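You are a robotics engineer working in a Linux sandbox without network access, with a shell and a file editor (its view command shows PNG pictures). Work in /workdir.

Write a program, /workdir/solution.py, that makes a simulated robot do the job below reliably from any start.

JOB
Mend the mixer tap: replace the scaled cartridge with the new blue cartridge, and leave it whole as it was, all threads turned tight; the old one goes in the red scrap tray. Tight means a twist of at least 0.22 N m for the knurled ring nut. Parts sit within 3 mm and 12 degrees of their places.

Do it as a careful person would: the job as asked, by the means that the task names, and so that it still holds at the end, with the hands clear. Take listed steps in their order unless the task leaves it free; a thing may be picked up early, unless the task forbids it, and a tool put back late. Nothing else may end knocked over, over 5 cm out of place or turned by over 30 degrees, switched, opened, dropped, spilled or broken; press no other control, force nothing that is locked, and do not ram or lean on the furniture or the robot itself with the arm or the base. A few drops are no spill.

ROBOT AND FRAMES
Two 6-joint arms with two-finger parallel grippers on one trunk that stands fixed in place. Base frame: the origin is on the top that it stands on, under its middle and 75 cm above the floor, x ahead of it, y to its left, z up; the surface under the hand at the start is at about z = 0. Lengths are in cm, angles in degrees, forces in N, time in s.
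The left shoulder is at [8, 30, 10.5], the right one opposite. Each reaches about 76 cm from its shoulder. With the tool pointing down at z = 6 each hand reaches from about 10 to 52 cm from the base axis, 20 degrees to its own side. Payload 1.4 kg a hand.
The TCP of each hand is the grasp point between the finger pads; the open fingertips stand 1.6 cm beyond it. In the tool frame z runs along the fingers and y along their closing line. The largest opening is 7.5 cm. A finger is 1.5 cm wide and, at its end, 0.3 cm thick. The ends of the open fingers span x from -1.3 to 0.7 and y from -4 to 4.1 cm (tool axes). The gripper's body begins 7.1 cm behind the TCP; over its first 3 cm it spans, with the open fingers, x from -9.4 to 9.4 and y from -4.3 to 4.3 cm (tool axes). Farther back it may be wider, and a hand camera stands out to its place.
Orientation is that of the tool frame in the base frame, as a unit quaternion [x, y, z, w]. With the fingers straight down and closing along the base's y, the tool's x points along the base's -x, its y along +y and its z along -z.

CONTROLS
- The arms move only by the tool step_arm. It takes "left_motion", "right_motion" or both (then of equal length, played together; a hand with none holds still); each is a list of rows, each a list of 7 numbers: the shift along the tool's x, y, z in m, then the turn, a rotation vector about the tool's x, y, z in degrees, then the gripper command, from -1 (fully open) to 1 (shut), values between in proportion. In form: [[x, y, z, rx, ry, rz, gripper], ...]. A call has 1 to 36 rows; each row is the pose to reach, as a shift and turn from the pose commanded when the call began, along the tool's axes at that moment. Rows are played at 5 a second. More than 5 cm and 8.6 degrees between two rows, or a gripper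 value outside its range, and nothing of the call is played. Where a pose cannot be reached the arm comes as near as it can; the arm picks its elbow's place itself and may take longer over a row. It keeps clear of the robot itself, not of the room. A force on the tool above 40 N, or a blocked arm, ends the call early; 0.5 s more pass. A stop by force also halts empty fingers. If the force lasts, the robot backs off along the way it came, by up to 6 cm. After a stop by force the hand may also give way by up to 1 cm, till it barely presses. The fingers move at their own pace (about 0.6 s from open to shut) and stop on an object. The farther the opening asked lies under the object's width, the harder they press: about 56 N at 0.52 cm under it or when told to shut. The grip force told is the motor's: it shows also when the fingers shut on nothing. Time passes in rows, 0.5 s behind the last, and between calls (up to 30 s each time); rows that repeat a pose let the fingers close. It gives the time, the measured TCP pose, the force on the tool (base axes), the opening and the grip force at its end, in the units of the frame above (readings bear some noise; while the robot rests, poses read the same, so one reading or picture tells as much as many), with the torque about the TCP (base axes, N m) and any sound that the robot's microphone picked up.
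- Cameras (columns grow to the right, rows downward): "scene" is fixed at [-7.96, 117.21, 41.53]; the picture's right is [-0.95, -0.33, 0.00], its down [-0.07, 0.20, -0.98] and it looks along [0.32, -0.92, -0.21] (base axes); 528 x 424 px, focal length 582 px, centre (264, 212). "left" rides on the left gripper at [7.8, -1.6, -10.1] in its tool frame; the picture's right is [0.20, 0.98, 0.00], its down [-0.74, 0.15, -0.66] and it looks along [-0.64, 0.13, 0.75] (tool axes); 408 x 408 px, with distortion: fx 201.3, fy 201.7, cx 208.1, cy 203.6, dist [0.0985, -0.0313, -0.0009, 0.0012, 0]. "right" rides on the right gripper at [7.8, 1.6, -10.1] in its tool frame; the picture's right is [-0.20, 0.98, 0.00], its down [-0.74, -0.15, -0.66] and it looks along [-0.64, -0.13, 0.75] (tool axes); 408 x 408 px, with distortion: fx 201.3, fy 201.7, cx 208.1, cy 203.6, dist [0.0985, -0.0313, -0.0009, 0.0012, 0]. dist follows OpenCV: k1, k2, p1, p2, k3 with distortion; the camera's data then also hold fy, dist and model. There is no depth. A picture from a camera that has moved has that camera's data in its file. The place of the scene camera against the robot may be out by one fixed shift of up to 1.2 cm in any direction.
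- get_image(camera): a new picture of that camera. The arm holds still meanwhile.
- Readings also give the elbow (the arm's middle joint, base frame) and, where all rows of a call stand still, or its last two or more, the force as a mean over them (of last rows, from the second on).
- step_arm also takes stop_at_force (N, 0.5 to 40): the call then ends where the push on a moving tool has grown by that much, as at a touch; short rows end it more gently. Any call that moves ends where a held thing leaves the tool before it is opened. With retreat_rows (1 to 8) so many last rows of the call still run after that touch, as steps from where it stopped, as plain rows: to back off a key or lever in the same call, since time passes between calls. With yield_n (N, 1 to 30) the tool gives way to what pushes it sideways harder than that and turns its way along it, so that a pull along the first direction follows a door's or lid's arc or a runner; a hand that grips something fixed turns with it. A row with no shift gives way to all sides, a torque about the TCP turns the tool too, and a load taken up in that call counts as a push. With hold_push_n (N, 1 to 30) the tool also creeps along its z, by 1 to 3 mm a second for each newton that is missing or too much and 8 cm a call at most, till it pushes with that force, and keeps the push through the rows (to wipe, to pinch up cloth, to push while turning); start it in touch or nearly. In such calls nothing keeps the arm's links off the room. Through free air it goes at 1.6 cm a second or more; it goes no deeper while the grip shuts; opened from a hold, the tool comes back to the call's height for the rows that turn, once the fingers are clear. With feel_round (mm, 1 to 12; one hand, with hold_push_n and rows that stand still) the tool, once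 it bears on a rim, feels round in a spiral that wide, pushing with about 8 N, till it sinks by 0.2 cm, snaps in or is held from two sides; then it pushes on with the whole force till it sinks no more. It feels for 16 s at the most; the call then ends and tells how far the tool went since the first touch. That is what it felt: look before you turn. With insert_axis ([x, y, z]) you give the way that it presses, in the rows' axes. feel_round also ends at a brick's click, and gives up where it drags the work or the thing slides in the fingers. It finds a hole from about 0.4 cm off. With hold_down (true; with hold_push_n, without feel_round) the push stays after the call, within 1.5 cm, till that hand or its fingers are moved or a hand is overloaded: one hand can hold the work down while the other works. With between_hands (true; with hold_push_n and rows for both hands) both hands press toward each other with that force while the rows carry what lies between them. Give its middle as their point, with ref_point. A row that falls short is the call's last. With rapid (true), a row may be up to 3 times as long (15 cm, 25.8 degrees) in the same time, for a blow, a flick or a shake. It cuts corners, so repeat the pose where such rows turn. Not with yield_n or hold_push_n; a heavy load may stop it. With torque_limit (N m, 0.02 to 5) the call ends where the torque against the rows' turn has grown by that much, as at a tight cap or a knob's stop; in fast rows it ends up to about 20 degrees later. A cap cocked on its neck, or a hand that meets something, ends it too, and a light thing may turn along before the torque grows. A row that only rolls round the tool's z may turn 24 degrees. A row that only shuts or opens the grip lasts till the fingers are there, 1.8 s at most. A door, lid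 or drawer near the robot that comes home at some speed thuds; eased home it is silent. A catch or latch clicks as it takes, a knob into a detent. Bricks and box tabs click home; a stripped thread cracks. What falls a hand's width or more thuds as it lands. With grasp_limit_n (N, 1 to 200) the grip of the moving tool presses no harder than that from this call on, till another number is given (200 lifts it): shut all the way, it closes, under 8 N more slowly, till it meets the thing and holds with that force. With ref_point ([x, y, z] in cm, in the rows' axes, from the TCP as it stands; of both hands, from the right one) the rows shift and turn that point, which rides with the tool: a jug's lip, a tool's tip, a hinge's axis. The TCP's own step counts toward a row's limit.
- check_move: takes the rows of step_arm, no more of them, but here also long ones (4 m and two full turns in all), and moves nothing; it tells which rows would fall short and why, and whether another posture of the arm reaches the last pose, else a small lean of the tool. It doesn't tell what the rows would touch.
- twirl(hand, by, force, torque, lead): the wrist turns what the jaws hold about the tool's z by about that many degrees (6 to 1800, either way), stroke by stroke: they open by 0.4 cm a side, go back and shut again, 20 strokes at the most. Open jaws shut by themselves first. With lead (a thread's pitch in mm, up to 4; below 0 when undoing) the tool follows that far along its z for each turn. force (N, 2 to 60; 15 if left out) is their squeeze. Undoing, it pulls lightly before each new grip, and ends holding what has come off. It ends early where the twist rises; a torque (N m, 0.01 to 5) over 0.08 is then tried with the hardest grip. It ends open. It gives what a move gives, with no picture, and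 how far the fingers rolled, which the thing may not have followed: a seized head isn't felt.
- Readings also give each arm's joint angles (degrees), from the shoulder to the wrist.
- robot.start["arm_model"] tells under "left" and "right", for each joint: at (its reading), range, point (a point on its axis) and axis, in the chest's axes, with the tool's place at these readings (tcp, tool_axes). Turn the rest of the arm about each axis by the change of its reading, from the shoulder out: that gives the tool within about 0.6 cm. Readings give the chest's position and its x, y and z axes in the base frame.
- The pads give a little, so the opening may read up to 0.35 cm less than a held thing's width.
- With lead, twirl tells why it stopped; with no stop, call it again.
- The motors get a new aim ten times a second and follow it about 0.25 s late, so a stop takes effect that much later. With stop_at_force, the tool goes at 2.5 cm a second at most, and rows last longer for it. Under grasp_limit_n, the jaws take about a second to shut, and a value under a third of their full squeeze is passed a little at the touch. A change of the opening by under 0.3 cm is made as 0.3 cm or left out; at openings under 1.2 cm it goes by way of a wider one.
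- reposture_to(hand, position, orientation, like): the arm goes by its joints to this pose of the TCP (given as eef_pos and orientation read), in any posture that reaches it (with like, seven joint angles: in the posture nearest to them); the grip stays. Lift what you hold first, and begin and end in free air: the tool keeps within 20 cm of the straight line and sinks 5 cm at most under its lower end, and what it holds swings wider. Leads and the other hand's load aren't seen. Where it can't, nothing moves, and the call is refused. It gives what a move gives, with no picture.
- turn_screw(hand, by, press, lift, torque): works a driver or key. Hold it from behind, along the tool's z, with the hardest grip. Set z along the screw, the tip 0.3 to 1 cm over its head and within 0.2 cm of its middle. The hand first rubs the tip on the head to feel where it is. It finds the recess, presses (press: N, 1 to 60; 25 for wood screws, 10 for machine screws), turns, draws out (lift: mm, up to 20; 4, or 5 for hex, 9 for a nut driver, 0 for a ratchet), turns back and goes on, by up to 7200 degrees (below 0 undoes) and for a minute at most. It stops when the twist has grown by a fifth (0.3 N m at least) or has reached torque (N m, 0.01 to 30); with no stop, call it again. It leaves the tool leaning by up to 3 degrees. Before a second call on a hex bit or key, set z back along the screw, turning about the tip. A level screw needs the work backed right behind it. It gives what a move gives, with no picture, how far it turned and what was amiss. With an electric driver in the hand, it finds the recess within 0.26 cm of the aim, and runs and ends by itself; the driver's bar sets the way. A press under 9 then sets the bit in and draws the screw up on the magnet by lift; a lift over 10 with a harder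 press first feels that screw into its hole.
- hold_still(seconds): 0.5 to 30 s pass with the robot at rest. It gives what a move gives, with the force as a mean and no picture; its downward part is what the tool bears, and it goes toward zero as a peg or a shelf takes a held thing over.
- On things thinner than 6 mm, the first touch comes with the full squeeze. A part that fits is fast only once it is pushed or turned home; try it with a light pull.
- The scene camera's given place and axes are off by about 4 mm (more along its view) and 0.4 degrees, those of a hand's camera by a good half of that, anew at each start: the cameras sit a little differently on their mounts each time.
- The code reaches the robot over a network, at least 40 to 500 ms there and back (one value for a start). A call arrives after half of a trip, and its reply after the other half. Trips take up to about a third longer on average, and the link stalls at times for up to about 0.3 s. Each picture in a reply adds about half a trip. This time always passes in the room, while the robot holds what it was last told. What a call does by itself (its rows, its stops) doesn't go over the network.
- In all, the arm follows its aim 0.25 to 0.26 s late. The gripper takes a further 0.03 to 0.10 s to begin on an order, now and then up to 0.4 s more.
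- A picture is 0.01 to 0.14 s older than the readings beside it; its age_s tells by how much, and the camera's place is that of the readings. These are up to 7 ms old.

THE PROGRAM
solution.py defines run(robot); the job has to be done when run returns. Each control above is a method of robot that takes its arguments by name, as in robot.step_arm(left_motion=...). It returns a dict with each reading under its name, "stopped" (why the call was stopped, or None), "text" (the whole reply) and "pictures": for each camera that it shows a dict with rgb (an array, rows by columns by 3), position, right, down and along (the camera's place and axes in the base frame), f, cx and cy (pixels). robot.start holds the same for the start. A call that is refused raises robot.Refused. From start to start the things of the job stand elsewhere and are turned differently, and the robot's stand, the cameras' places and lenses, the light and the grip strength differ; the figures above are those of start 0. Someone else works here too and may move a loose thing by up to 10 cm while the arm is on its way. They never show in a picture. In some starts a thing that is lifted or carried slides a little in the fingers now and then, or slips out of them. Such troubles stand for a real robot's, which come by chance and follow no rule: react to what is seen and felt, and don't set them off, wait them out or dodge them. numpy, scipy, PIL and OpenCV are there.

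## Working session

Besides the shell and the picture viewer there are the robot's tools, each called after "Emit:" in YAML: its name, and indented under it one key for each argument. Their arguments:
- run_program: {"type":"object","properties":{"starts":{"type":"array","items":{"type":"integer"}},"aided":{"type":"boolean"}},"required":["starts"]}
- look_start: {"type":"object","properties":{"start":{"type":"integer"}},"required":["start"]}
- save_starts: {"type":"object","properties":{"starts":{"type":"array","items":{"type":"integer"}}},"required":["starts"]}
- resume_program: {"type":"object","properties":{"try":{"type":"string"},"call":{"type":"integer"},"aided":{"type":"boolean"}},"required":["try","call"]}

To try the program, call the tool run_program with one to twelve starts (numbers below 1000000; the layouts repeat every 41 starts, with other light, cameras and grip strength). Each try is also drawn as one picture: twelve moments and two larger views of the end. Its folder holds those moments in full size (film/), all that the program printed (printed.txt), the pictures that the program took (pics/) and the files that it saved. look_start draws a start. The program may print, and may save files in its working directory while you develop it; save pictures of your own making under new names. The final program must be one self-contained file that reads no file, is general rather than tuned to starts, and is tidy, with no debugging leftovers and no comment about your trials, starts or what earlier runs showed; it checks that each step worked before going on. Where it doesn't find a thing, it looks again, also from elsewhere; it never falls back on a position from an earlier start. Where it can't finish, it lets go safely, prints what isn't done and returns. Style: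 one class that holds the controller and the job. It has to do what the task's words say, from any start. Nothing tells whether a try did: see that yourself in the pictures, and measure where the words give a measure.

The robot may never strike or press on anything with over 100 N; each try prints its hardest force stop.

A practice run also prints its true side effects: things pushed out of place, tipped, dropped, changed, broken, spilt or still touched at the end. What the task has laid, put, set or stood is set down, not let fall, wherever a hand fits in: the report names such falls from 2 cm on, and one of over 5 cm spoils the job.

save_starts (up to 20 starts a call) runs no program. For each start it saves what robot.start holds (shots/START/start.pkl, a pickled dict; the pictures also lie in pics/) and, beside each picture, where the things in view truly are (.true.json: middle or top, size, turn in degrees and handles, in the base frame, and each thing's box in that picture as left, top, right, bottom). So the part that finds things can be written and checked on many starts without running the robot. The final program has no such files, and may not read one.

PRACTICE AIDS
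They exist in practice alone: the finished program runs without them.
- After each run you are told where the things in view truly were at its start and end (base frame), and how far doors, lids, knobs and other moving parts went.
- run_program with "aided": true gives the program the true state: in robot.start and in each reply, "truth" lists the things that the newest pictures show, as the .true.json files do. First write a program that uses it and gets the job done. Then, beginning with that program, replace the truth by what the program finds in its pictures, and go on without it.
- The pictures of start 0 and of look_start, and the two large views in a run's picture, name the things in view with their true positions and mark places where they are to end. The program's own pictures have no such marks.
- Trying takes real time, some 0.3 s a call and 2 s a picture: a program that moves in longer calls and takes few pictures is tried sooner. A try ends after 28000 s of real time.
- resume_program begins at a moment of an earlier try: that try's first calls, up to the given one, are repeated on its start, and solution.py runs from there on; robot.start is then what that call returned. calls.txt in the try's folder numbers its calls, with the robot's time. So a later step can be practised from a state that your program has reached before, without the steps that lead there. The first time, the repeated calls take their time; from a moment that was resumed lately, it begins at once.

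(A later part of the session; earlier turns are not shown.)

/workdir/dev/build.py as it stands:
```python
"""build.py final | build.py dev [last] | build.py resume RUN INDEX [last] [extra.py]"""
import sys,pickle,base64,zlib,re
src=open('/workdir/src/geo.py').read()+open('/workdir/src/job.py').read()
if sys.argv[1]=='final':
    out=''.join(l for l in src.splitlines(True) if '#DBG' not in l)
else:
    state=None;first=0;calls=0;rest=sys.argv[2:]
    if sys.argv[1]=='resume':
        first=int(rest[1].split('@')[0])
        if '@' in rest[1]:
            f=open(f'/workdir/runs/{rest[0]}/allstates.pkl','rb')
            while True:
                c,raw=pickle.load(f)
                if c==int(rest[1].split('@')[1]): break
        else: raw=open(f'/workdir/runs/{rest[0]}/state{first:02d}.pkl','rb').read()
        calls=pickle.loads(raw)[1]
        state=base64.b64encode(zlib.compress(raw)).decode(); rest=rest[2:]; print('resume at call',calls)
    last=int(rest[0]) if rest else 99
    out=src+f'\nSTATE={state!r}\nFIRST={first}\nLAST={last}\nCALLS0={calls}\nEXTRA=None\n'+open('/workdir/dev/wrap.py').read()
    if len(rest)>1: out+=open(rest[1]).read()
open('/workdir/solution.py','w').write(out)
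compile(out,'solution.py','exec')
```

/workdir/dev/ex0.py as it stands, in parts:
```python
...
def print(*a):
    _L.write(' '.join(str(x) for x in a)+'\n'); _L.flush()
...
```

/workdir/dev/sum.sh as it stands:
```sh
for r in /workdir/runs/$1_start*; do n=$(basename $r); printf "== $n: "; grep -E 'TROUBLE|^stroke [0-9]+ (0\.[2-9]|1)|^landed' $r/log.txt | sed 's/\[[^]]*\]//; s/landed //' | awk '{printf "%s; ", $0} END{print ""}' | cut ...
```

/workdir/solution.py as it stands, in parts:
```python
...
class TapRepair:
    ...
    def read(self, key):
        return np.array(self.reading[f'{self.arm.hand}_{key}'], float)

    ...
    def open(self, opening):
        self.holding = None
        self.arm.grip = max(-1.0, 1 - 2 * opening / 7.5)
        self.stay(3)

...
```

Emit:
run_program:
  starts: [251,257,259,304,305,306,307,308,309,310,311,312]
  aided: true

```text
start 251: the program ran to its end; ended at 1002 s after 720 calls; force stops 0; side effects: none; picture: runs/045_start251/film.png
truly, at the start (base frame, cm): mixer tap middle [23.0, 7.8, 4.9], turned -126.0 degrees; blue cartridge middle [36.4, 27.7, 4.5], turned -97.0 degrees; dome cover middle [24.4, 6.8, 9.6], turned -126.0 degrees; mixer lever middle [22.1, 8.5, 13.2], turned -126.0 degrees; red scrap tray top [26.0, -20.9, 0.4], turned -91.0 degrees; spare parts board middle [30.3, 34.5, 0.6], turned -97.0 degrees; red scrap tray middle [26.0, -20.9, 1.1], turned -91.0 degrees; mixer tap leaflet middle [54.8, -4.8, 13.3], turned -103.0 degrees
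truly, at the end (base frame, cm): mixer tap middle [23.0, 7.8, 4.9], turned -126.0 degrees; dome cover middle [24.4, 6.8, 9.6], turned -125.0 degrees; mixer lever middle [22.1, 8.5, 13.2], turned -125.0 degrees; scaled cartridge middle [25.7, -21.4, 3.8], turned -168.0 degrees; red scrap tray top [26.0, -20.9, 0.4], turned -91.0 degrees; spare parts board middle [30.3, 34.5, 0.6], turned -97.0 degrees
The tap is mended, and the old cartridge is in the tray.

start 257: the program ran to its end; ended at 1042 s after 735 calls; force stops 0; side effects: none; picture: runs/045_start257/film.png
truly, at the start (base frame, cm): mixer tap middle [34.1, 18.5, 4.9], turned -62.0 degrees; blue cartridge middle [35.4, 37.7, 4.5], turned -87.0 degrees; red collar ring middle [35.6, 19.3, 11.2], turned -62.0 degrees; dome cover middle [35.6, 19.3, 9.6], turned -62.0 degrees; mixer lever middle [33.1, 18.0, 13.2], turned -62.0 degrees; red scrap tray top [28.2, -10.2, 0.4], turned -60.0 degrees; spare parts board middle [28.2, 43.3, 0.6], turned -87.0 degrees; mixer tap leaflet middle [58.1, 15.4, 13.3], turned -88.0 degrees; red scrap tray middle [28.2, -10.2, 1.1], turned -60.0 degrees
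truly, at the end (base frame, cm): mixer tap middle [34.1, 18.5, 4.9], turned -62.0 degrees; red collar ring middle [35.6, 19.3, 11.2], turned -63.0 degrees; dome cover middle [35.6, 19.3, 9.6], turned -62.0 degrees; mixer lever middle [33.2, 17.9, 13.2], turned -61.0 degrees; scaled cartridge middle [27.2, -8.7, 3.8], turned -46.0 degrees; red scrap tray top [28.2, -10.2, 0.4], turned -60.0 degrees; spare parts board middle [28.2, 43.3, 0.6], turned -87.0 degrees; mixer tap leaflet middle [58.1, 15.4, 13.3], turned -88.0 degrees
The tap is mended, and the old cartridge is in the tray.

start 259: the program ran to its end; ended at 1301 s after 732 calls; force stops 0; side effects: none; picture: runs/045_start259/film.png
truly, at the start (base frame, cm): mixer tap middle [27.7, 9.4, 4.9], turned -54.0 degrees; blue cartridge middle [39.6, 32.7, 4.5], turned -89.0 degrees; dome cover middle [29.0, 10.4, 9.6], turned -54.0 degrees; mixer lever middle [26.8, 8.7, 13.2], turned -54.0 degrees; red scrap tray top [35.9, -16.9, 0.4], turned -120.0 degrees; spare parts board middle [32.7, 38.6, 0.6], turned -89.0 degrees; red scrap tray middle [35.9, -16.9, 1.1], turned -120.0 degrees; mixer tap leaflet middle [58.2, 10.0, 13.3], turned -91.0 degrees
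truly, at the end (base frame, cm): mixer tap middle [27.7, 9.4, 4.9], turned -54.0 degrees; dome cover middle [29.1, 10.4, 9.6], turned -55.0 degrees; mixer lever middle [26.8, 8.7, 13.2], turned -53.0 degrees; scaled cartridge middle [35.6, -17.4, 3.8], turned -88.0 degrees; red scrap tray top [35.9, -16.9, 0.4], turned -120.0 degrees; spare parts board middle [32.7, 38.5, 0.6], turned -89.0 degrees
The tap is mended, and the old cartridge is in the tray.

start 304: the program ran to its end; ended at 1332 s after 745 calls; force stops 0; side effects: none; picture: runs/045_start304/film.png
truly, at the start (base frame, cm): mixer tap middle [23.8, 5.8, 4.9], turned -61.0 degrees; blue cartridge middle [35.8, 28.7, 4.5], turned -90.0 degrees; dome cover middle [25.3, 6.7, 9.6], turned -61.0 degrees; mixer lever middle [22.8, 5.3, 13.2], turned -61.0 degrees; red scrap tray top [27.8, -21.7, 0.4], turned -80.0 degrees; spare parts board middle [28.9, 34.6, 0.6], turned -90.0 degrees; mixer tap leaflet middle [54.9, 19.5, 13.3], turned -93.0 degrees; red scrap tray middle [27.8, -21.7, 1.1], turned -80.0 degrees
truly, at the end (base frame, cm): mixer tap middle [23.8, 5.8, 4.9], turned -61.0 degrees; dome cover middle [25.3, 6.7, 9.6], turned -62.0 degrees; mixer lever middle [22.9, 5.3, 13.2], turned -60.0 degrees; scaled cartridge middle [27.3, -22.4, 3.8], turned -95.0 degrees; red scrap tray top [27.8, -21.7, 0.4], turned -80.0 degrees; spare parts board middle [28.9, 34.6, 0.6], turned -90.0 degrees; mixer tap leaflet middle [54.9, 19.5, 13.3], turned -93.0 degrees
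The tap is mended, and the old cartridge is in the tray.

start 305: the program ran to its end; ended at 1106 s after 779 calls; force stops 0; side effects: none; picture: runs/045_start305/film.png
truly, at the start (base frame, cm): mixer tap middle [28.2, 5.5, 4.9], turned -65.0 degrees; blue cartridge middle [36.3, 23.9, 4.5], turned -93.0 degrees; dome cover middle [29.7, 6.3, 9.6], turned -65.0 degrees; mixer lever middle [27.2, 5.1, 13.2], turned -65.0 degrees; red scrap tray top [37.8, -16.8, 0.4], turned -75.0 degrees; spare parts board middle [29.8, 30.3, 0.6], turned -93.0 degrees; red scrap tray middle [37.8, -16.8, 1.1], turned -75.0 degrees; mixer tap leaflet middle [58.3, 16.3, 13.3], turned -94.0 degrees
truly, at the end (base frame, cm): mixer tap middle [28.2, 5.5, 4.9], turned -65.0 degrees; dome cover middle [29.7, 6.3, 9.6], turned -65.0 degrees; mixer lever middle [27.2, 5.1, 13.2], turned -66.0 degrees; scaled cartridge middle [37.6, -17.1, 3.8], turned -104.0 degrees; red scrap tray top [37.8, -16.8, 0.4], turned -75.0 degrees; spare parts board middle [29.8, 30.2, 0.6], turned -93.0 degrees
The tap is mended, and the old cartridge is in the tray.

start 306: the program ran to its end; ended at 1005 s after 726 calls; force stops 0; side effects: none; picture: runs/045_start306/film.png
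truly, at the start (base frame, cm): mixer tap middle [26.3, 12.7, 4.9], turned -98.0 degrees; blue cartridge middle [38.3, 33.3, 4.5], turned -79.0 degrees; dome cover middle [28.0, 12.5, 9.6], turned -98.0 degrees; mixer lever middle [25.2, 12.9, 13.2], turned -98.0 degrees; red scrap tray top [27.2, -15.7, 0.4], turned -95.0 degrees; spare parts board middle [30.4, 37.9, 0.6], turned -79.0 degrees; red scrap tray middle [27.2, -15.7, 1.1], turned -95.0 degrees; mixer tap leaflet middle [52.1, 0.2, 13.3], turned -99.0 degrees
truly, at the end (base frame, cm): mixer tap middle [26.3, 12.7, 4.9], turned -98.0 degrees; dome cover middle [28.0, 12.5, 9.6], turned -105.0 degrees; mixer lever middle [25.2, 12.8, 13.2], turned -98.0 degrees; scaled cartridge middle [27.3, -13.9, 3.8], turned -124.0 degrees; red scrap tray top [27.2, -15.7, 0.4], turned -95.0 degrees; spare parts board middle [30.4, 37.8, 0.6], turned -79.0 degrees
The tap is mended, and the old cartridge is in the tray.

start 307: the program ran to its end; ended at 1243 s after 744 calls; force stops 0; side effects: none; picture: runs/045_start307/film.png
truly, at the start (base frame, cm): mixer tap middle [32.1, 18.5, 4.9], turned -70.0 degrees; blue cartridge middle [40.5, 36.6, 4.5], turned -89.0 degrees; red collar ring middle [33.7, 19.1, 11.2], turned -70.0 degrees; dome cover middle [33.7, 19.1, 9.6], turned -70.0 degrees; mixer lever middle [31.0, 18.1, 13.2], turned -70.0 degrees; spare parts board middle [33.6, 42.5, 0.6], turned -89.0 degrees; mixer tap leaflet middle [58.2, 19.5, 13.3], turned -94.0 degrees; red scrap tray middle [35.2, -7.4, 1.1], turned -111.0 degrees
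truly, at the end (base frame, cm): mixer tap middle [32.1, 18.5, 4.9], turned -70.0 degrees; red collar ring middle [33.7, 19.1, 11.2], turned -75.0 degrees; dome cover middle [33.7, 19.1, 9.6], turned -71.0 degrees; mixer lever middle [31.1, 18.1, 13.2], turned -69.0 degrees; scaled cartridge middle [34.2, -6.0, 3.8], turned -23.0 degrees; red scrap tray top [35.2, -7.4, 0.4], turned -111.0 degrees; spare parts board middle [33.6, 42.5, 0.6], turned -89.0 degrees; mixer tap leaflet middle [58.2, 19.5, 13.3], turned -94.0 degrees
The tap is mended, and the old cartridge is in the tray.

start 308: the program ran to its end; ended at 1044 s after 732 calls; force stops 0; side effects: none; picture: runs/045_start308/film.png
truly, at the start (base frame, cm): mixer tap middle [30.0, 12.5, 4.9], turned -88.0 degrees; blue cartridge middle [36.9, 28.3, 4.5], turned -94.0 degrees; dome cover middle [31.7, 12.6, 9.6], turned -88.0 degrees; mixer lever middle [28.9, 12.5, 13.2], turned -88.0 degrees; red scrap tray top [32.7, -17.8, 0.4], turned -100.0 degrees; spare parts board middle [30.5, 34.8, 0.6], turned -94.0 degrees; red scrap tray middle [32.7, -17.8, 1.1], turned -100.0 degrees; mixer tap leaflet middle [56.5, 17.2, 13.3], turned -88.0 degrees
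truly, at the end (base frame, cm): mixer tap middle [30.1, 12.6, 4.9], turned -88.0 degrees; dome cover middle [31.8, 12.6, 9.6], turned -87.0 degrees; mixer lever middle [29.0, 12.5, 13.2], turned -87.0 degrees; scaled cartridge middle [30.9, -15.9, 3.8], turned -131.0 degrees; red scrap tray top [32.7, -17.8, 0.4], turned -100.0 degrees; spare parts board middle [30.4, 34.8, 0.6], turned -94.0 degrees; mixer tap leaflet middle [56.5, 17.2, 13.3], turned -88.0 degrees
The tap is mended, and the old cartridge is in the tray.

start 309: the program ran to its end; ended at 1040 s after 698 calls; force stops 0; side effects: none; picture: runs/045_start309/film.png
truly, at the start (base frame, cm): mixer tap middle [19.9, 13.8, 4.9], turned -69.0 degrees; blue cartridge middle [35.7, 35.3, 4.5], turned -93.0 degrees; dome cover middle [21.5, 14.4, 9.6], turned -69.0 degrees; mixer lever middle [18.9, 13.4, 13.2], turned -69.0 degrees; red scrap tray top [32.4, -13.2, 0.4], turned -104.0 degrees; spare parts board middle [29.2, 41.6, 0.6], turned -93.0 degrees; red scrap tray middle [32.4, -13.2, 1.1], turned -104.0 degrees; mixer tap leaflet middle [57.5, 11.6, 13.3], turned -85.0 degrees
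truly, at the end (base frame, cm): mixer tap middle [19.9, 13.8, 4.9], turned -69.0 degrees; dome cover middle [21.5, 14.4, 9.6], turned -69.0 degrees; mixer lever middle [18.9, 13.4, 13.2], turned -69.0 degrees; scaled cartridge middle [31.7, -12.0, 3.8], turned -104.0 degrees; red scrap tray top [32.4, -13.2, 0.4], turned -104.0 degrees; spare parts board middle [29.2, 41.6, 0.6], turned -93.0 degrees
The tap is mended, and the old cartridge is in the tray.

start 310: the program ran to its end; ended at 1184 s after 729 calls; force stops 0; side effects: none; picture: runs/045_start310/film.png
truly, at the start (base frame, cm): mixer tap middle [25.3, 5.5, 4.9], turned -97.0 degrees; blue cartridge middle [38.6, 27.3, 4.5], turned -78.0 degrees; dome cover middle [27.0, 5.3, 9.6], turned -97.0 degrees; mixer lever middle [24.2, 5.6, 13.2], turned -97.0 degrees; red scrap tray top [26.7, -16.3, 0.4], turned -56.0 degrees; spare parts board middle [30.6, 31.7, 0.6], turned -78.0 degrees; red scrap tray middle [26.7, -16.3, 1.1], turned -56.0 degrees; mixer tap leaflet middle [58.1, 0.6, 13.3], turned -94.0 degrees
truly, at the end (base frame, cm): mixer tap middle [25.3, 5.5, 4.9], turned -97.0 degrees; dome cover middle [27.0, 5.3, 9.6], turned -98.0 degrees; mixer lever middle [24.2, 5.6, 13.2], turned -97.0 degrees; scaled cartridge middle [25.6, -13.2, 3.8], turned -145.0 degrees; red scrap tray top [26.7, -16.3, 0.4], turned -56.0 degrees; spare parts board middle [30.6, 31.7, 0.6], turned -78.0 degrees
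The tap is mended, and the old cartridge is in the tray.

start 311: the program ran to its end; ended at 1050 s after 695 calls; force stops 0; side effects: none; picture: runs/045_start311/film.png
truly, at the start (base frame, cm): mixer tap middle [31.0, 15.4, 4.9], turned -92.0 degrees; blue cartridge middle [36.5, 34.9, 4.5], turned -93.0 degrees; red collar ring middle [32.7, 15.4, 11.2], turned -92.0 degrees; dome cover middle [32.7, 15.4, 9.6], turned -92.0 degrees; mixer lever middle [29.9, 15.5, 13.2], turned -92.0 degrees; red scrap tray top [36.2, -7.1, 0.4], turned -87.0 degrees; spare parts board middle [30.0, 41.1, 0.6], turned -93.0 degrees; mixer tap leaflet middle [58.2, 20.5, 13.3], turned -92.0 degrees; red scrap tray middle [36.2, -7.1, 1.1], turned -87.0 degrees
truly, at the end (base frame, cm): mixer tap middle [31.0, 15.4, 4.9], turned -92.0 degrees; dome cover middle [32.7, 15.4, 9.6], turned -91.0 degrees; mixer lever middle [29.9, 15.4, 13.2], turned -91.0 degrees; scaled cartridge middle [35.3, -6.0, 3.8], turned -86.0 degrees; red scrap tray top [36.2, -7.1, 0.4], turned -87.0 degrees; spare parts board middle [30.0, 41.1, 0.6], turned -93.0 degrees; mixer tap leaflet middle [58.2, 20.5, 13.3], turned -92.0 degrees
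The tap is mended, and the old cartridge is in the tray.

start 312: the program ran to its end; ended at 1118 s after 749 calls; force stops 0; side effects: none; picture: runs/045_start312/film.png
truly, at the start (base frame, cm): mixer tap middle [25.8, 6.4, 4.9], turned -64.0 degrees; blue cartridge middle [39.7, 29.1, 4.5], turned -77.0 degrees; dome cover middle [27.3, 7.1, 9.6], turned -64.0 degrees; mixer lever middle [24.8, 5.9, 13.2], turned -64.0 degrees; red scrap tray top [30.0, -20.2, 0.4], turned -124.0 degrees; spare parts board middle [31.7, 33.3, 0.6], turned -77.0 degrees; red scrap tray middle [30.0, -20.2, 1.1], turned -124.0 degrees; mixer tap leaflet middle [57.5, 7.5, 13.3], turned -90.0 degrees
truly, at the end (base frame, cm): mixer tap middle [25.8, 6.4, 4.9], turned -64.0 degrees; dome cover middle [27.4, 7.1, 9.6], turned -69.0 degrees; mixer lever middle [24.8, 5.9, 13.2], turned -64.0 degrees; scaled cartridge middle [29.6, -20.9, 3.8], turned -93.0 degrees; red scrap tray top [30.1, -20.2, 0.4], turned -124.0 degrees; spare parts board middle [31.7, 33.3, 0.6], turned -77.0 degrees
The tap is mended, and the old cartridge is in the tray.
```

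```bash
cd /workdir; bash dev/sum.sh 045; for r in runs/045_start*; do echo $r; grep -h 'truth' $r/log.txt | tr ';' '\n' | sed 's/ *truth//' | awk '{a[$1]=$0} END{for(k in a) printf "%s;", a[k]; print ""}' | cut -c1-600; done
```

```text
== 045_start251: new cartridge -0.23 ; nut 0.40 ; stroke 6 0.67; dome -0.12 ; collar -0.07 ; lever -0.07 ; 
== 045_start257: new cartridge -0.19 ; TROUBLE the nut has moved ; nut 0.56 ; stroke 7 0.56; dome 0.05 ; collar -0.05 ; lever 0.05 ; 
== 045_start259: new cartridge -0.18 ; nut 0.44 ; stroke 6 0.93; dome 0.01 ; collar 1.02 ; collar -0.06 ; lever -0.01 ; 
== 045_start304: new cartridge -0.20 ; nut 0.51 ; stroke 6 0.51; dome -0.00 ; collar -0.15 ; lever 0.14 ; 
== 045_start305: new cartridge -0.16 ; nut 0.60 ; stroke 7 0.63; dome 1.61 ; dome 1.55 ; dome -0.03 ; collar -0.00 ; lever 0.08 ; 
== 045_start306: new cartridge -0.25 ; nut 0.97 ; nut 0.89 ; nut 0.45 ; stroke 6 0.58; dome -0.03 ; collar -0.06 ; lever 0.03 ; 
== 045_start307: TROUBLE the nut slipped out of the fingers ; TROUBLE the nut has fallen onto the tap ; new cartridge -0.30 ; nut 0.46 ; stroke 6 0.52; dome -0.04 ; collar -0.03 ; lever -0.02 ; 
== 045_start308: new cartridge -0.16 ; nut 0.95 ; nut 0.49 ; stroke 6 0.51; dome 0.01 ; collar -0.12 ; lever 0.01 ; 
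== 045_start309: new cartridge -0.24 ; nut 0.49 ; stroke 6 0.54; dome -0.14 ; collar 0.02 ; lever 0.02 ; 
== 045_start310: TROUBLE the collar slipped out of the fingers ; new cartridge -0.25 ; nut 0.52 ; stroke 7 0.61; dome -0.01 ; collar -0.26 ; lever 0.00 ; 
== 045_start311: new cartridge -0.23 ; nut 0.41 ; stroke 6 0.52; dome -0.02 ; collar -0.11 ; lever 0.13 ; 
== 045_start312: new cartridge -0.22 ; nut 0.53 ; stroke 6 0.54; dome 1.45 ; dome 1.23 ; dome -0.05 ; collar -0.03 ; lever -0.07 ; 
runs/045_start251
 blue.cart [24.2, 6.9, 10.1] y-126 t0; parts.boar [30.3, 34.5, 0.6] y-97 t0; dome.cove [24.4, 6.8, 9.6] y-125 t0; mixer.leve [22.1, 8.5, 13.2] y-125 t0; scrap.tray [26.0, -20.9, 1.1] y-91 t0; scale.cart [25.7, -21.4, 3.8] y-168 t0; tap.leaf [54.8, -4.8, 13.3] y-103 t0; mixer.tap [23.0, 7.8, 4.9] y-126 t0; ring.nut [24.4, 6.8, 9.5] y-47 t0; colla.ring [24.4, 6.8, 11.2] y-140 t0;
runs/045_start257
 blue.cart [35.4, 19.2, 10.1] y-65 t0; parts.boar [28.2, 43.3, 0.6] y-87 t0; dome.cove [35.6, 19.3, 9.6] y-62 t0; mixer.leve [33.2, 17.9, 13.2] y-61 t0; scrap.tray [28.2, -10.2, 1.1] y-60 t0; scale.cart [27.2, -8.7, 3.8] y-46 t0; tap.leaf [58.1, 15.4, 13.3] y-88 t0; mixer.tap [34.1, 18.5, 4.9] y-62 t0; ring.nut [35.6, 19.3, 9.5] y-98 t0; colla.ring [35.6, 19.3, 11.2] y-63 t0;
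runs/045_start259
 blue.cart [28.9, 10.3, 10.1] y-53 t0; parts.boar [32.7, 38.5, 0.6] y-89 t0; dome.cove [29.1, 10.4, 9.6] y-55 t0; mixer.leve [26.8, 8.7, 13.2] y-53 t0; scrap.tray [35.9, -16.9, 1.1] y-120 t0; scale.cart [35.6, -17.4, 3.8] y-88 t0; tap.leaf [58.2, 10.0, 13.3] y-91 t0; mixer.tap [27.7, 9.4, 4.9] y-54 t0; ring.nut [29.1, 10.4, 9.5] y26 t0; colla.ring [29.0, 10.4, 11.2] y-48 t0;
runs/045_start304
 blue.cart [25.1, 6.6, 10.1] y-62 t0; parts.boar [28.9, 34.6, 0.6] y-90 t0; dome.cove [25.3, 6.7, 9.6] y-62 t0; mixer.leve [22.9, 5.3, 13.2] y-60 t0; scrap.tray [27.8, -21.7, 1.1] y-80 t0; scale.cart [27.3, -22.4, 3.8] y-95 t0; tap.leaf [54.9, 19.5, 13.3] y-93 t0; mixer.tap [23.8, 5.8, 4.9] y-61 t0; ring.nut [25.3, 6.7, 9.5] y21 t0; colla.ring [25.3, 6.7, 11.2] y-63 t0;
runs/045_start305
 blue.cart [29.6, 6.2, 10.1] y-64 t0; parts.boar [29.8, 30.2, 0.6] y-93 t0; dome.cove [29.7, 6.3, 9.6] y-65 t0; mixer.leve [27.2, 5.1, 13.2] y-66 t0; scrap.tray [37.8, -16.8, 1.1] y-75 t0; scale.cart [37.6, -17.1, 3.8] y-104 t0; tap.leaf [58.3, 16.3, 13.3] y-94 t0; mixer.tap [28.2, 5.5, 4.9] y-65 t0; ring.nut [29.7, 6.3, 9.5] y-92 t0; colla.ring [29.7, 6.3, 11.2] y-68 t0;
runs/045_start306
 blue.cart [27.8, 12.5, 10.1] y-100 t0; parts.boar [30.4, 37.8, 0.6] y-79 t0; dome.cove [28.0, 12.5, 9.6] y-105 t0; mixer.leve [25.2, 12.8, 13.2] y-98 t0; scrap.tray [27.2, -15.7, 1.1] y-95 t0; scale.cart [27.3, -13.9, 3.8] y-124 t0; tap.leaf [52.1, 0.2, 13.3] y-99 t0; mixer.tap [26.3, 12.7, 4.9] y-98 t0; ring.nut [28.0, 12.5, 9.5] y-27 t0; colla.ring [28.0, 12.5, 11.2] y-96 t0;
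runs/045_start307
 blue.cart [33.5, 19.0, 10.1] y-71 t0; parts.boar [33.6, 42.5, 0.6] y-89 t0; dome.cove [33.7, 19.1, 9.6] y-71 t0; mixer.leve [31.1, 18.1, 13.2] y-69 t0; scrap.tray [35.2, -7.4, 1.1] y-111 t0; scale.cart [34.2, -6.0, 3.8] y-23 t0; tap.leaf [58.2, 19.5, 13.3] y-94 t0; mixer.tap [32.1, 18.5, 4.9] y-70 t0; ring.nut [33.7, 19.1, 9.5] y158 t0; colla.ring [33.7, 19.1, 11.2] y-75 t0;
runs/045_start308
 blue.cart [31.6, 12.6, 10.1] y-89 t0; parts.boar [30.4, 34.8, 0.6] y-94 t0; dome.cove [31.8, 12.6, 9.6] y-87 t0; mixer.leve [29.0, 12.5, 13.2] y-87 t0; scrap.tray [32.7, -17.8, 1.1] y-100 t0; scale.cart [30.9, -15.9, 3.8] y-131 t0; tap.leaf [56.5, 17.2, 13.3] y-88 t0; mixer.tap [30.1, 12.6, 4.9] y-88 t0; ring.nut [31.8, 12.6, 9.5] y-14 t0; colla.ring [31.7, 12.6, 11.2] y-71 t0;
runs/045_start309
 blue.cart [21.3, 14.4, 10.1] y-71 t0; parts.boar [29.2, 41.6, 0.6] y-93 t0; dome.cove [21.5, 14.4, 9.6] y-69 t0; mixer.leve [18.9, 13.4, 13.2] y-69 t0; scrap.tray [32.4, -13.2, 1.1] y-104 t0; scale.cart [31.7, -12.0, 3.8] y-104 t0; tap.leaf [57.5, 11.6, 13.3] y-85 t0; mixer.tap [19.9, 13.8, 4.9] y-69 t0; ring.nut [21.5, 14.4, 9.5] y6 t0; colla.ring [21.5, 14.5, 11.2] y-69 t0;
runs/045_start310
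 blue.cart [26.8, 5.3, 10.1] y-98 t0; parts.boar [30.6, 31.7, 0.6] y-78 t0; dome.cove [27.0, 5.3, 9.6] y-98 t0; mixer.leve [24.2, 5.6, 13.2] y-97 t0; scrap.tray [26.7, -16.3, 1.1] y-56 t0; scale.cart [25.6, -13.2, 3.8] y-145 t0; tap.leaf [58.1, 0.6, 13.3] y-94 t0; mixer.tap [25.3, 5.5, 4.9] y-97 t0; ring.nut [27.0, 5.3, 9.5] y-145 t0; colla.ring [26.9, 5.3, 11.2] y-105 t0;
runs/045_start311
 blue.cart [32.5, 15.4, 10.1] y-93 t0; parts.boar [30.0, 41.1, 0.6] y-93 t0; dome.cove [32.7, 15.4, 9.6] y-91 t0; mixer.leve [29.9, 15.4, 13.2] y-91 t0; scrap.tray [36.2, -7.1, 1.1] y-87 t0; scale.cart [35.3, -6.0, 3.8] y-86 t0; tap.leaf [58.2, 20.5, 13.3] y-92 t0; mixer.tap [31.0, 15.4, 4.9] y-92 t0; ring.nut [32.7, 15.4, 9.5] y-17 t0; colla.ring [32.7, 15.4, 11.2] y-93 t0;
runs/045_start312
 blue.cart [27.2, 7.0, 10.1] y-65 t0; parts.boar [31.7, 33.3, 0.6] y-77 t0; dome.cove [27.4, 7.1, 9.6] y-69 t0; mixer.leve [24.8, 5.9, 13.2] y-64 t0; scrap.tray [30.1, -20.2, 1.1] y-124 t0; scale.cart [29.6, -20.9, 3.8] y-93 t0; tap.leaf [57.5, 7.5, 13.3] y-90 t0; mixer.tap [25.8, 6.4, 4.9] y-64 t0; ring.nut [27.4, 7.1, 9.5] y10 t0; colla.ring [27.4, 7.2, 11.2] y-66 t0;
```

```bash
cd /workdir && python3 dev/build.py final && cp solution.py dev/final_v2.py && wc -l solution.py && awk 'length>120' solution.py; grep -nE 'note\(|show\(|trace\(|checkpoint|truth|DBG|open\(.*\.(pkl|json|txt)' solution.py; python3 -m pyflakes solution.py 2>&1 | head; python3 -c "import solution; print('ok')"; grep -n '#' solution.py
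```

```text
1761 solution.py
python3.13: No module named pyflakes
ok
22:# Edges that show in a picture: rings (radius, height, rounding), walls (radius, low, high), lines and slabs.
23:# Solids that hide what lies behind them: tubes (inner, outer, low, high) and boxes (x, y and z ranges).
63:# The dome's wall mirrors what it stands on: its lower edge fades, and the rim of its shoulder shows instead.
71:# Flat things by their size and by their tint: ranges of log(red / blue) and log(red / green).
440:# Parts that show few clear edges when they rest this way, and the allowance on their score.
580:    # Readings and pictures
647:    # Motion
789:    # Finding things
1090:            # A part that is seen beyond the leaflet's foot lies beside the leaflet.
1098:    # Gripping and setting down
1279:    # Fallen parts
1311:            # The fingers' broad side must stay off a cartridge's shoulder.
1443:    # Work on the tap
1615:            # The fit starts a little nearer to the camera, so that it takes the bevel's outer edge.
```

```bash
cd /workdir && python3 - <<'E'
import ast,builtins,symtable,solution
src=open('solution.py').read()
def walk(t):
    for s in t.get_symbols():
        if s.is_global() and s.is_referenced() and not hasattr(solution,s.get_name()) and not hasattr(builtins,s.get_name()): print('undefined',s.get_name(),t.get_name())
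        if t.get_type()=='function' and s.is_local() and s.is_assigned() and not s.is_referenced() and s.get_name()!='_':
            used=any(s.get_name() in [x.get_name() for x in c.get_symbols()] for c in t.get_children())
            if not used: print('unused',s.get_name(),t.get_name())
    for c in t.get_children(): walk(c)
walk(symtable.symtable(src,'s','exec'))
tree=ast.parse(src)
import re
for n in ast.walk(tree):
    if isinstance(n,ast.FunctionDef) and len(re.findall(r'\b'+n.name+r'\b',src))<2: print('unused def',n.name)
meths={n.name for n in ast.walk(tree) if isinstance(n,ast.FunctionDef)}
attrs={n.attr for n in ast.walk(tree) if isinstance(n,ast.Attribute) and isinstance(n.value,ast.Name) and n.value.id=='self' and isinstance(n.ctx,ast.Store)}
for n in ast.walk(tree):
    if isinstance(n,ast.Attribute) and isinstance(n.value,ast.Name) and n.value.id=='self' and n.attr not in meths|attrs: print('bad attr',n.attr)
for name in re.findall(r'^([A-Z_]+)(?:, ([A-Z_]+))? =',src,re.M):
    for x in name:
        if x and len(re.findall(r'\b'+x+r'\b',src))<2: print('unused const',x)
E
```

```text
undefined a top
undefined x top
undefined edge top
undefined side top
undefined x0 top
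undefined y0 top
undefined z0 top
undefined x1 top
undefined y1 top
undefined z1 top
undefined b top
unused key key_turn
unused origin play
unused tap misfit
unused on_edge fits_near
unused height find_part
unused tips push_over
unused nut round_nut
unused count screw_on
unused def run
unused def __init__
```

Emit:
run_program:
  starts: [30,31,32,33,34,35,36,37,38,39,40]

```text
start 30: the program ran to its end; ended at 1301 s after 782 calls; force stops 0; side effects: none; picture: runs/046_start30/film.png
truly, at the start (base frame, cm): mixer tap middle [25.5, 4.4, 4.9], turned -36.0 degrees; blue cartridge middle [36.8, 29.4, 4.5], turned -94.0 degrees; red collar ring middle [26.5, 5.8, 11.2], turned -36.0 degrees; dome cover middle [26.5, 5.8, 9.6], turned -36.0 degrees; mixer lever middle [24.8, 3.5, 13.2], turned -36.0 degrees; red scrap tray top [28.7, -19.5, 0.4], turned -83.0 degrees; spare parts board middle [30.4, 35.8, 0.6], turned -94.0 degrees; red scrap tray middle [28.7, -19.5, 1.1], turned -83.0 degrees; mixer tap leaflet middle [51.1, -0.7, 13.3], turned -92.0 degrees
truly, at the end (base frame, cm): mixer tap middle [25.5, 4.4, 4.9], turned -36.0 degrees; red collar ring middle [26.5, 5.8, 11.2], turned -34.0 degrees; dome cover middle [26.5, 5.8, 9.6], turned -33.0 degrees; mixer lever middle [24.8, 3.6, 13.2], turned -36.0 degrees; spare parts board middle [30.4, 35.8, 0.6], turned -94.0 degrees
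The tap is mended, and the old cartridge is in the tray.

start 31: the program ran to its end; ended at 1040 s after 751 calls; force stops 0; side effects: none; picture: runs/046_start31/film.png
truly, at the start (base frame, cm): mixer tap middle [25.2, 8.2, 4.9], turned -87.0 degrees; blue cartridge middle [35.6, 27.8, 4.5], turned -83.0 degrees; dome cover middle [26.9, 8.3, 9.6], turned -87.0 degrees; mixer lever middle [24.1, 8.1, 13.2], turned -87.0 degrees; red scrap tray top [30.3, -19.6, 0.4], turned -104.0 degrees; spare parts board middle [28.1, 32.9, 0.6], turned -83.0 degrees; red scrap tray middle [30.3, -19.6, 1.1], turned -104.0 degrees; mixer tap leaflet middle [53.3, -3.7, 13.3], turned -94.0 degrees
truly, at the end (base frame, cm): mixer tap middle [25.2, 8.2, 4.9], turned -87.0 degrees; dome cover middle [26.9, 8.3, 9.6], turned -87.0 degrees; mixer lever middle [24.1, 8.1, 13.2], turned -86.0 degrees; scaled cartridge middle [30.2, -20.2, 3.8], turned -104.0 degrees; red scrap tray top [30.3, -19.6, 0.4], turned -104.0 degrees; spare parts board middle [28.1, 32.9, 0.6], turned -83.0 degrees
The tap is mended, and the old cartridge is in the tray.

start 32: the program ran to its end; ended at 1097 s after 715 calls; force stops 0; side effects: none; picture: runs/046_start32/film.png
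truly, at the start (base frame, cm): mixer tap middle [27.9, 12.4, 4.9], turned -79.0 degrees; blue cartridge middle [37.0, 33.6, 4.5], turned -96.0 degrees; dome cover middle [29.5, 12.8, 9.6], turned -79.0 degrees; mixer lever middle [26.8, 12.2, 13.2], turned -79.0 degrees; red scrap tray top [29.6, -9.0, 0.4], turned -105.0 degrees; spare parts board middle [30.9, 40.3, 0.6], turned -96.0 degrees; mixer tap leaflet middle [58.3, 14.1, 13.3], turned -90.0 degrees; red scrap tray middle [29.6, -9.0, 1.1], turned -105.0 degrees
truly, at the end (base frame, cm): mixer tap middle [27.9, 12.4, 4.9], turned -79.0 degrees; dome cover middle [29.5, 12.8, 9.6], turned -79.0 degrees; mixer lever middle [26.8, 12.2, 13.2], turned -77.0 degrees; scaled cartridge middle [28.8, -7.3, 3.8], turned -106.0 degrees; red scrap tray top [29.6, -9.0, 0.4], turned -105.0 degrees; spare parts board middle [30.9, 40.3, 0.6], turned -96.0 degrees
The tap is mended, and the old cartridge is in the tray.

start 33: the program ran to its end; ended at 1030 s after 698 calls; force stops 0; side effects: none; picture: runs/046_start33/film.png
truly, at the start (base frame, cm): mixer tap middle [20.4, 14.5, 4.9], turned -97.0 degrees; blue cartridge middle [37.6, 31.1, 4.5], turned -95.0 degrees; dome cover middle [22.1, 14.3, 9.6], turned -97.0 degrees; mixer lever middle [19.3, 14.7, 13.2], turned -97.0 degrees; red scrap tray top [29.9, -6.8, 0.4], turned -85.0 degrees; spare parts board middle [31.3, 37.7, 0.6], turned -95.0 degrees; mixer tap leaflet middle [58.1, 24.8, 13.3], turned -93.0 degrees; red scrap tray middle [29.9, -6.8, 1.1], turned -85.0 degrees
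truly, at the end (base frame, cm): mixer tap middle [20.4, 14.5, 4.9], turned -97.0 degrees; dome cover middle [22.1, 14.3, 9.6], turned -97.0 degrees; mixer lever middle [19.3, 14.6, 13.2], turned -96.0 degrees; scaled cartridge middle [29.1, -5.3, 3.8], turned -102.0 degrees; red scrap tray top [29.9, -6.8, 0.4], turned -85.0 degrees; spare parts board middle [31.3, 37.7, 0.6], turned -95.0 degrees; mixer tap leaflet middle [58.1, 24.8, 13.3], turned -93.0 degrees
The tap is mended, and the old cartridge is in the tray.

start 34: the program ran to its end; ended at 982 s after 713 calls; force stops 0; side effects: none; picture: runs/046_start34/film.png
truly, at the start (base frame, cm): mixer tap middle [30.3, 13.5, 4.9], turned -67.0 degrees; blue cartridge middle [38.6, 36.4, 4.5], turned -75.0 degrees; red collar ring middle [31.8, 14.2, 11.2], turned -67.0 degrees; dome cover middle [31.8, 14.2, 9.6], turned -67.0 degrees; mixer lever middle [29.3, 13.1, 13.2], turned -67.0 degrees; spare parts board middle [30.5, 40.4, 0.6], turned -75.0 degrees; mixer tap leaflet middle [57.3, 13.4, 13.3], turned -87.0 degrees; red scrap tray middle [32.5, -7.6, 1.1], turned -86.0 degrees
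truly, at the end (base frame, cm): mixer tap middle [30.3, 13.5, 4.9], turned -67.0 degrees; red collar ring middle [31.9, 14.2, 11.2], turned -66.0 degrees; dome cover middle [31.8, 14.2, 9.6], turned -69.0 degrees; mixer lever middle [29.3, 13.1, 13.2], turned -66.0 degrees; scaled cartridge middle [31.0, -5.4, 3.8], turned -176.0 degrees; red scrap tray top [32.5, -7.6, 0.4], turned -86.0 degrees; spare parts board middle [30.5, 40.4, 0.6], turned -75.0 degrees; mixer tap leaflet middle [57.3, 13.4, 13.3], turned -87.0 degrees
The tap is mended, and the old cartridge is in the tray.

start 35: the program ran to its end; ended at 1074 s after 695 calls; force stops 0; side effects: none; picture: runs/046_start35/film.png
truly, at the start (base frame, cm): mixer tap middle [30.0, 12.7, 4.9], turned -86.0 degrees; blue cartridge middle [38.1, 35.4, 4.5], turned -68.0 degrees; red collar ring middle [31.7, 12.9, 11.2], turned -86.0 degrees; dome cover middle [31.7, 12.9, 9.6], turned -86.0 degrees; mixer lever middle [28.9, 12.7, 13.2], turned -86.0 degrees; red scrap tray top [31.3, -13.4, 0.4], turned -85.0 degrees; spare parts board middle [29.5, 38.4, 0.6], turned -68.0 degrees; mixer tap leaflet middle [57.2, 16.2, 13.3], turned -92.0 degrees; red scrap tray middle [31.3, -13.4, 1.1], turned -85.0 degrees
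truly, at the end (base frame, cm): mixer tap middle [30.0, 12.7, 4.9], turned -86.0 degrees; red collar ring middle [31.8, 12.9, 11.2], turned -93.0 degrees; dome cover middle [31.7, 12.8, 9.6], turned -139.0 degrees; mixer lever middle [29.0, 12.6, 13.2], turned -86.0 degrees; scaled cartridge middle [30.4, -12.0, 3.8], turned -101.0 degrees; red scrap tray top [31.3, -13.4, 0.4], turned -85.0 degrees; spare parts board middle [29.5, 38.3, 0.6], turned -67.0 degrees; mixer tap leaflet middle [57.2, 16.2, 13.3], turned -92.0 degrees
The tap is mended, and the old cartridge is in the tray.

start 36: the program ran to its end; ended at 1003 s after 716 calls; force stops 0; side effects: none; picture: runs/046_start36/film.png
truly, at the start (base frame, cm): mixer tap middle [29.3, 14.2, 4.9], turned -48.0 degrees; blue cartridge middle [38.0, 33.6, 4.5], turned -94.0 degrees; red collar ring middle [30.5, 15.4, 11.2], turned -48.0 degrees; dome cover middle [30.5, 15.4, 9.6], turned -48.0 degrees; mixer lever middle [28.5, 13.5, 13.2], turned -48.0 degrees; spare parts board middle [31.7, 40.1, 0.6], turned -94.0 degrees; mixer tap leaflet middle [57.8, 14.2, 13.3], turned -92.0 degrees; red scrap tray middle [26.4, -9.1, 1.1], turned -72.0 degrees
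truly, at the end (base frame, cm): mixer tap middle [29.3, 14.2, 4.9], turned -47.0 degrees; dome cover middle [30.5, 15.4, 9.6], turned -48.0 degrees; mixer lever middle [28.5, 13.4, 13.2], turned -46.0 degrees; scaled cartridge middle [25.4, -7.5, 3.8], turned -27.0 degrees; red scrap tray top [26.4, -9.1, 0.4], turned -72.0 degrees; spare parts board middle [31.7, 40.1, 0.6], turned -94.0 degrees; mixer tap leaflet middle [57.8, 14.2, 13.3], turned -92.0 degrees
The tap is mended, and the old cartridge is in the tray.

start 37: the program ran to its end; ended at 1178 s after 708 calls; force stops 0; side effects: none; picture: runs/046_start37/film.png
truly, at the start (base frame, cm): mixer tap middle [22.0, 9.1, 4.9], turned -124.0 degrees; blue cartridge middle [37.0, 34.1, 4.5], turned -85.0 degrees; dome cover middle [23.4, 8.2, 9.6], turned -124.0 degrees; mixer lever middle [21.1, 9.7, 13.2], turned -124.0 degrees; red scrap tray top [29.1, -14.8, 0.4], turned -111.0 degrees; spare parts board middle [29.6, 39.5, 0.6], turned -85.0 degrees; mixer tap leaflet middle [58.1, 16.7, 13.3], turned -93.0 degrees; red scrap tray middle [29.1, -14.8, 1.1], turned -111.0 degrees
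truly, at the end (base frame, cm): mixer tap middle [22.0, 9.1, 4.9], turned -124.0 degrees; dome cover middle [23.4, 8.2, 9.6], turned -125.0 degrees; mixer lever middle [21.0, 9.7, 13.2], turned -124.0 degrees; scaled cartridge middle [28.8, -13.5, 3.8], turned -141.0 degrees; red scrap tray top [29.1, -14.8, 0.4], turned -111.0 degrees; spare parts board middle [29.6, 39.5, 0.6], turned -85.0 degrees; mixer tap leaflet middle [58.1, 16.7, 13.3], turned -93.0 degrees
The tap is mended, and the old cartridge is in the tray.

start 38: the program ran to its end; ended at 1032 s after 754 calls; force stops 0; side effects: none; picture: runs/046_start38/film.png
truly, at the start (base frame, cm): mixer tap middle [24.7, 6.0, 4.9], turned -136.0 degrees; blue cartridge middle [37.2, 28.9, 4.5], turned -82.0 degrees; red collar ring middle [25.9, 4.8, 11.2], turned -136.0 degrees; dome cover middle [25.9, 4.8, 9.6], turned -136.0 degrees; mixer lever middle [23.9, 6.8, 13.2], turned -136.0 degrees; red scrap tray top [27.8, -19.2, 0.4], turned -122.0 degrees; spare parts board middle [29.6, 33.9, 0.6], turned -82.0 degrees; red scrap tray middle [27.8, -19.2, 1.1], turned -122.0 degrees; mixer tap leaflet middle [55.9, 7.9, 13.3], turned -94.0 degrees
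truly, at the end (base frame, cm): mixer tap middle [24.7, 6.0, 4.9], turned -136.0 degrees; red collar ring middle [25.8, 4.8, 11.2], turned -140.0 degrees; dome cover middle [25.9, 4.8, 9.6], turned -135.0 degrees; mixer lever middle [23.9, 6.7, 13.2], turned -135.0 degrees; scaled cartridge middle [26.9, -17.1, 3.8], turned -118.0 degrees; red scrap tray top [27.8, -19.2, 0.4], turned -122.0 degrees; spare parts board middle [29.6, 33.9, 0.6], turned -82.0 degrees
The tap is mended, and the old cartridge is in the tray.

start 39: the program ran to its end; ended at 963 s after 689 calls; force stops 0; side effects: none; picture: runs/046_start39/film.png
truly, at the start (base frame, cm): mixer tap middle [33.1, 15.1, 4.9], turned -125.0 degrees; blue cartridge middle [37.6, 35.9, 4.5], turned -85.0 degrees; dome cover middle [34.5, 14.2, 9.6], turned -125.0 degrees; mixer lever middle [32.2, 15.8, 13.2], turned -125.0 degrees; red scrap tray top [30.4, -11.7, 0.4], turned -61.0 degrees; spare parts board middle [30.3, 41.3, 0.6], turned -85.0 degrees; red scrap tray middle [30.4, -11.7, 1.1], turned -61.0 degrees; mixer tap leaflet middle [58.2, 10.5, 13.3], turned -95.0 degrees
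truly, at the end (base frame, cm): mixer tap middle [33.1, 15.1, 4.9], turned -125.0 degrees; dome cover middle [34.5, 14.2, 9.6], turned -124.0 degrees; mixer lever middle [32.2, 15.7, 13.2], turned -124.0 degrees; scaled cartridge middle [29.4, -9.8, 3.8], turned -155.0 degrees; red scrap tray top [30.4, -11.7, 0.4], turned -61.0 degrees; spare parts board middle [30.3, 41.2, 0.6], turned -85.0 degrees
The tap is mended, and the old cartridge is in the tray.

start 40: the program ran to its end; ended at 1077 s after 760 calls; force stops 0; side effects: none; picture: runs/046_start40/film.png
truly, at the start (base frame, cm): mixer tap middle [29.2, 18.1, 4.9], turned -119.0 degrees; blue cartridge middle [35.5, 38.2, 4.5], turned -98.0 degrees; red collar ring middle [30.7, 17.3, 11.2], turned -119.0 degrees; dome cover middle [30.7, 17.3, 9.6], turned -119.0 degrees; mixer lever middle [28.2, 18.6, 13.2], turned -119.0 degrees; red scrap tray top [29.3, -8.2, 0.4], turned -55.0 degrees; mixer tap leaflet middle [58.0, 8.3, 13.3], turned -94.0 degrees; red scrap tray middle [29.3, -8.2, 1.1], turned -55.0 degrees; spare parts board middle [29.6, 45.1, 0.6], turned -98.0 degrees
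truly, at the end (base frame, cm): mixer tap middle [29.2, 18.1, 4.9], turned -119.0 degrees; red collar ring middle [30.7, 17.2, 11.2], turned -119.0 degrees; dome cover middle [30.7, 17.3, 9.6], turned -115.0 degrees; mixer lever middle [28.2, 18.6, 13.2], turned -119.0 degrees; scaled cartridge middle [28.4, -6.3, 3.8], turned -147.0 degrees; red scrap tray top [29.3, -8.2, 0.4], turned -55.0 degrees; spare parts board middle [29.6, 45.1, 0.6], turned -98.0 degrees
The tap is mended, and the old cartridge is in the tray.
```

View /workdir/runs/046_start30/film.png

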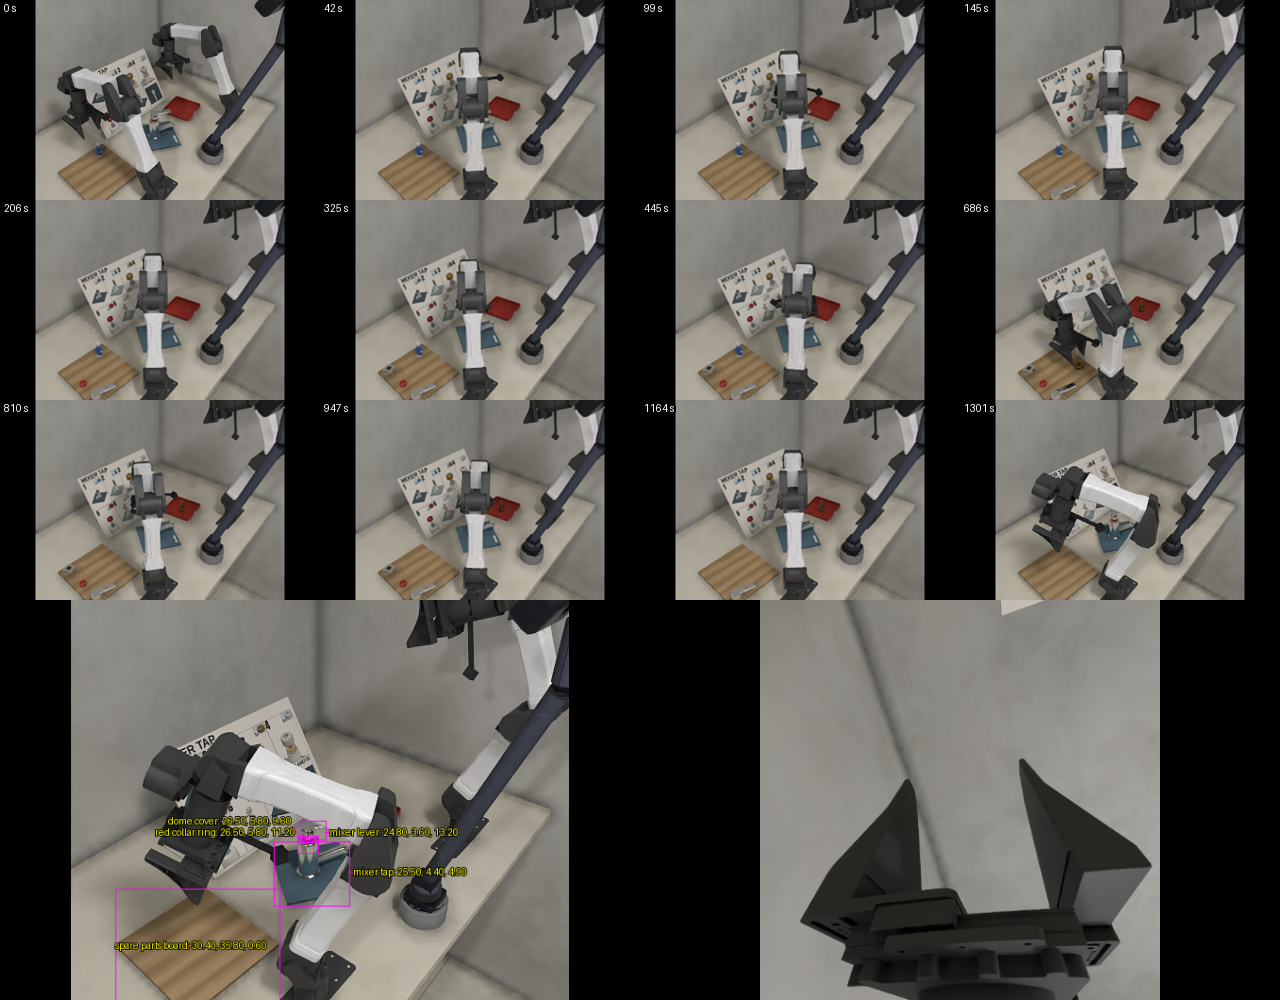

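```bash
cd /workdir; ls runs/046_start30 runs/046_start30/film; ls runs/046_start30/pics | wc -l; ls runs/046_start30/pics | head; head -20 runs/046_start30/calls.txt | cut -c1-250; cat dev/mont.py; for s in 30 31 32 33 34 35 36 37 38 39 40; do echo $s; grep -iE 'stopp|slip|left the|thud|leaves|crack' runs/046_start$s/calls.txt | cut -c1-200 | head -5; done
```

```text
runs/046_start30:
calls.txt
film
film.png
pics
printed.txt
solution.py

runs/046_start30/film:
00_0s.png
01_42s.png
02_99s.png
03_145s.png
04_206s.png
05_325s.png
06_445s.png
07_686s.png
08_810s.png
09_947s.png
10_1164s.png
11_1301s.png
292
000_left.json
000_left.png
000_right.json
000_right.png
000_scene.json
000_scene.png
002_right.json
002_right.png
005_right.json
005_right.png
1 4.4 s step_arm
2 4.7 s get_image
3 7.4 s step_arm
4 7.8 s get_image
5 10.9 s step_arm
6 13.8 s step_arm
7 18.6 s step_arm
8 18.9 s get_image
9 25.5 s step_arm
10 25.8 s get_image
11 30.0 s step_arm
12 30.3 s get_image
13 35.9 s step_arm
14 36.2 s get_image
15 41.9 s step_arm
16 42.2 s get_image
17 47.0 s step_arm
18 47.3 s get_image
19 52.3 s step_arm
20 52.6 s get_image
import sys,pickle,numpy as np,cv2
from PIL import Image
# usage: mont.py out cols scale rot180 files...
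out,cols,sc,rot=sys.argv[1],int(sys.argv[2]),float(sys.argv[3]),int(sys.argv[4])
ims=[]
for f in sys.argv[5:]:
    crop=None
    if ':' in f:
        f,c=f.split(':'); crop=[int(x) for x in c.split(',')]
    if f.endswith('.pkl'):
        d=pickle.load(open(f,'rb')); im=list(d['pictures'].values())[0]['rgb'] if 'pictures' in d else d['rgb']
    else: im=np.array(Image.open(f).convert('RGB'))
    if crop: im=im[crop[1]:crop[3],crop[0]:crop[2]]
    if rot: im=im[::-1,::-1]
    im=cv2.resize(np.ascontiguousarray(im),None,fx=sc,fy=sc,interpolation=cv2.INTER_CUBIC if sc>1 else cv2.INTER_AREA)
    im=np.ascontiguousarray(im)
    cv2.putText(im,f.split('/')[-1][:-4],(3,12),0,0.45,(255,255,0),1)
    ims.append(im)
h=max(i.shape[0] for i in ims); w=max(i.shape[1] for i in ims)
M=np.zeros((h*((len(ims)+cols-1)//cols),w*cols,3),np.uint8)
for i,im in enumerate(ims): M[(i//cols)*h:(i//cols)*h+im.shape[0],(i%cols)*w:(i%cols)*w+im.shape[1]]=im
Image.fromarray(M).save(out)
30
31
32
33
34
35
36
37
38
39
40
```

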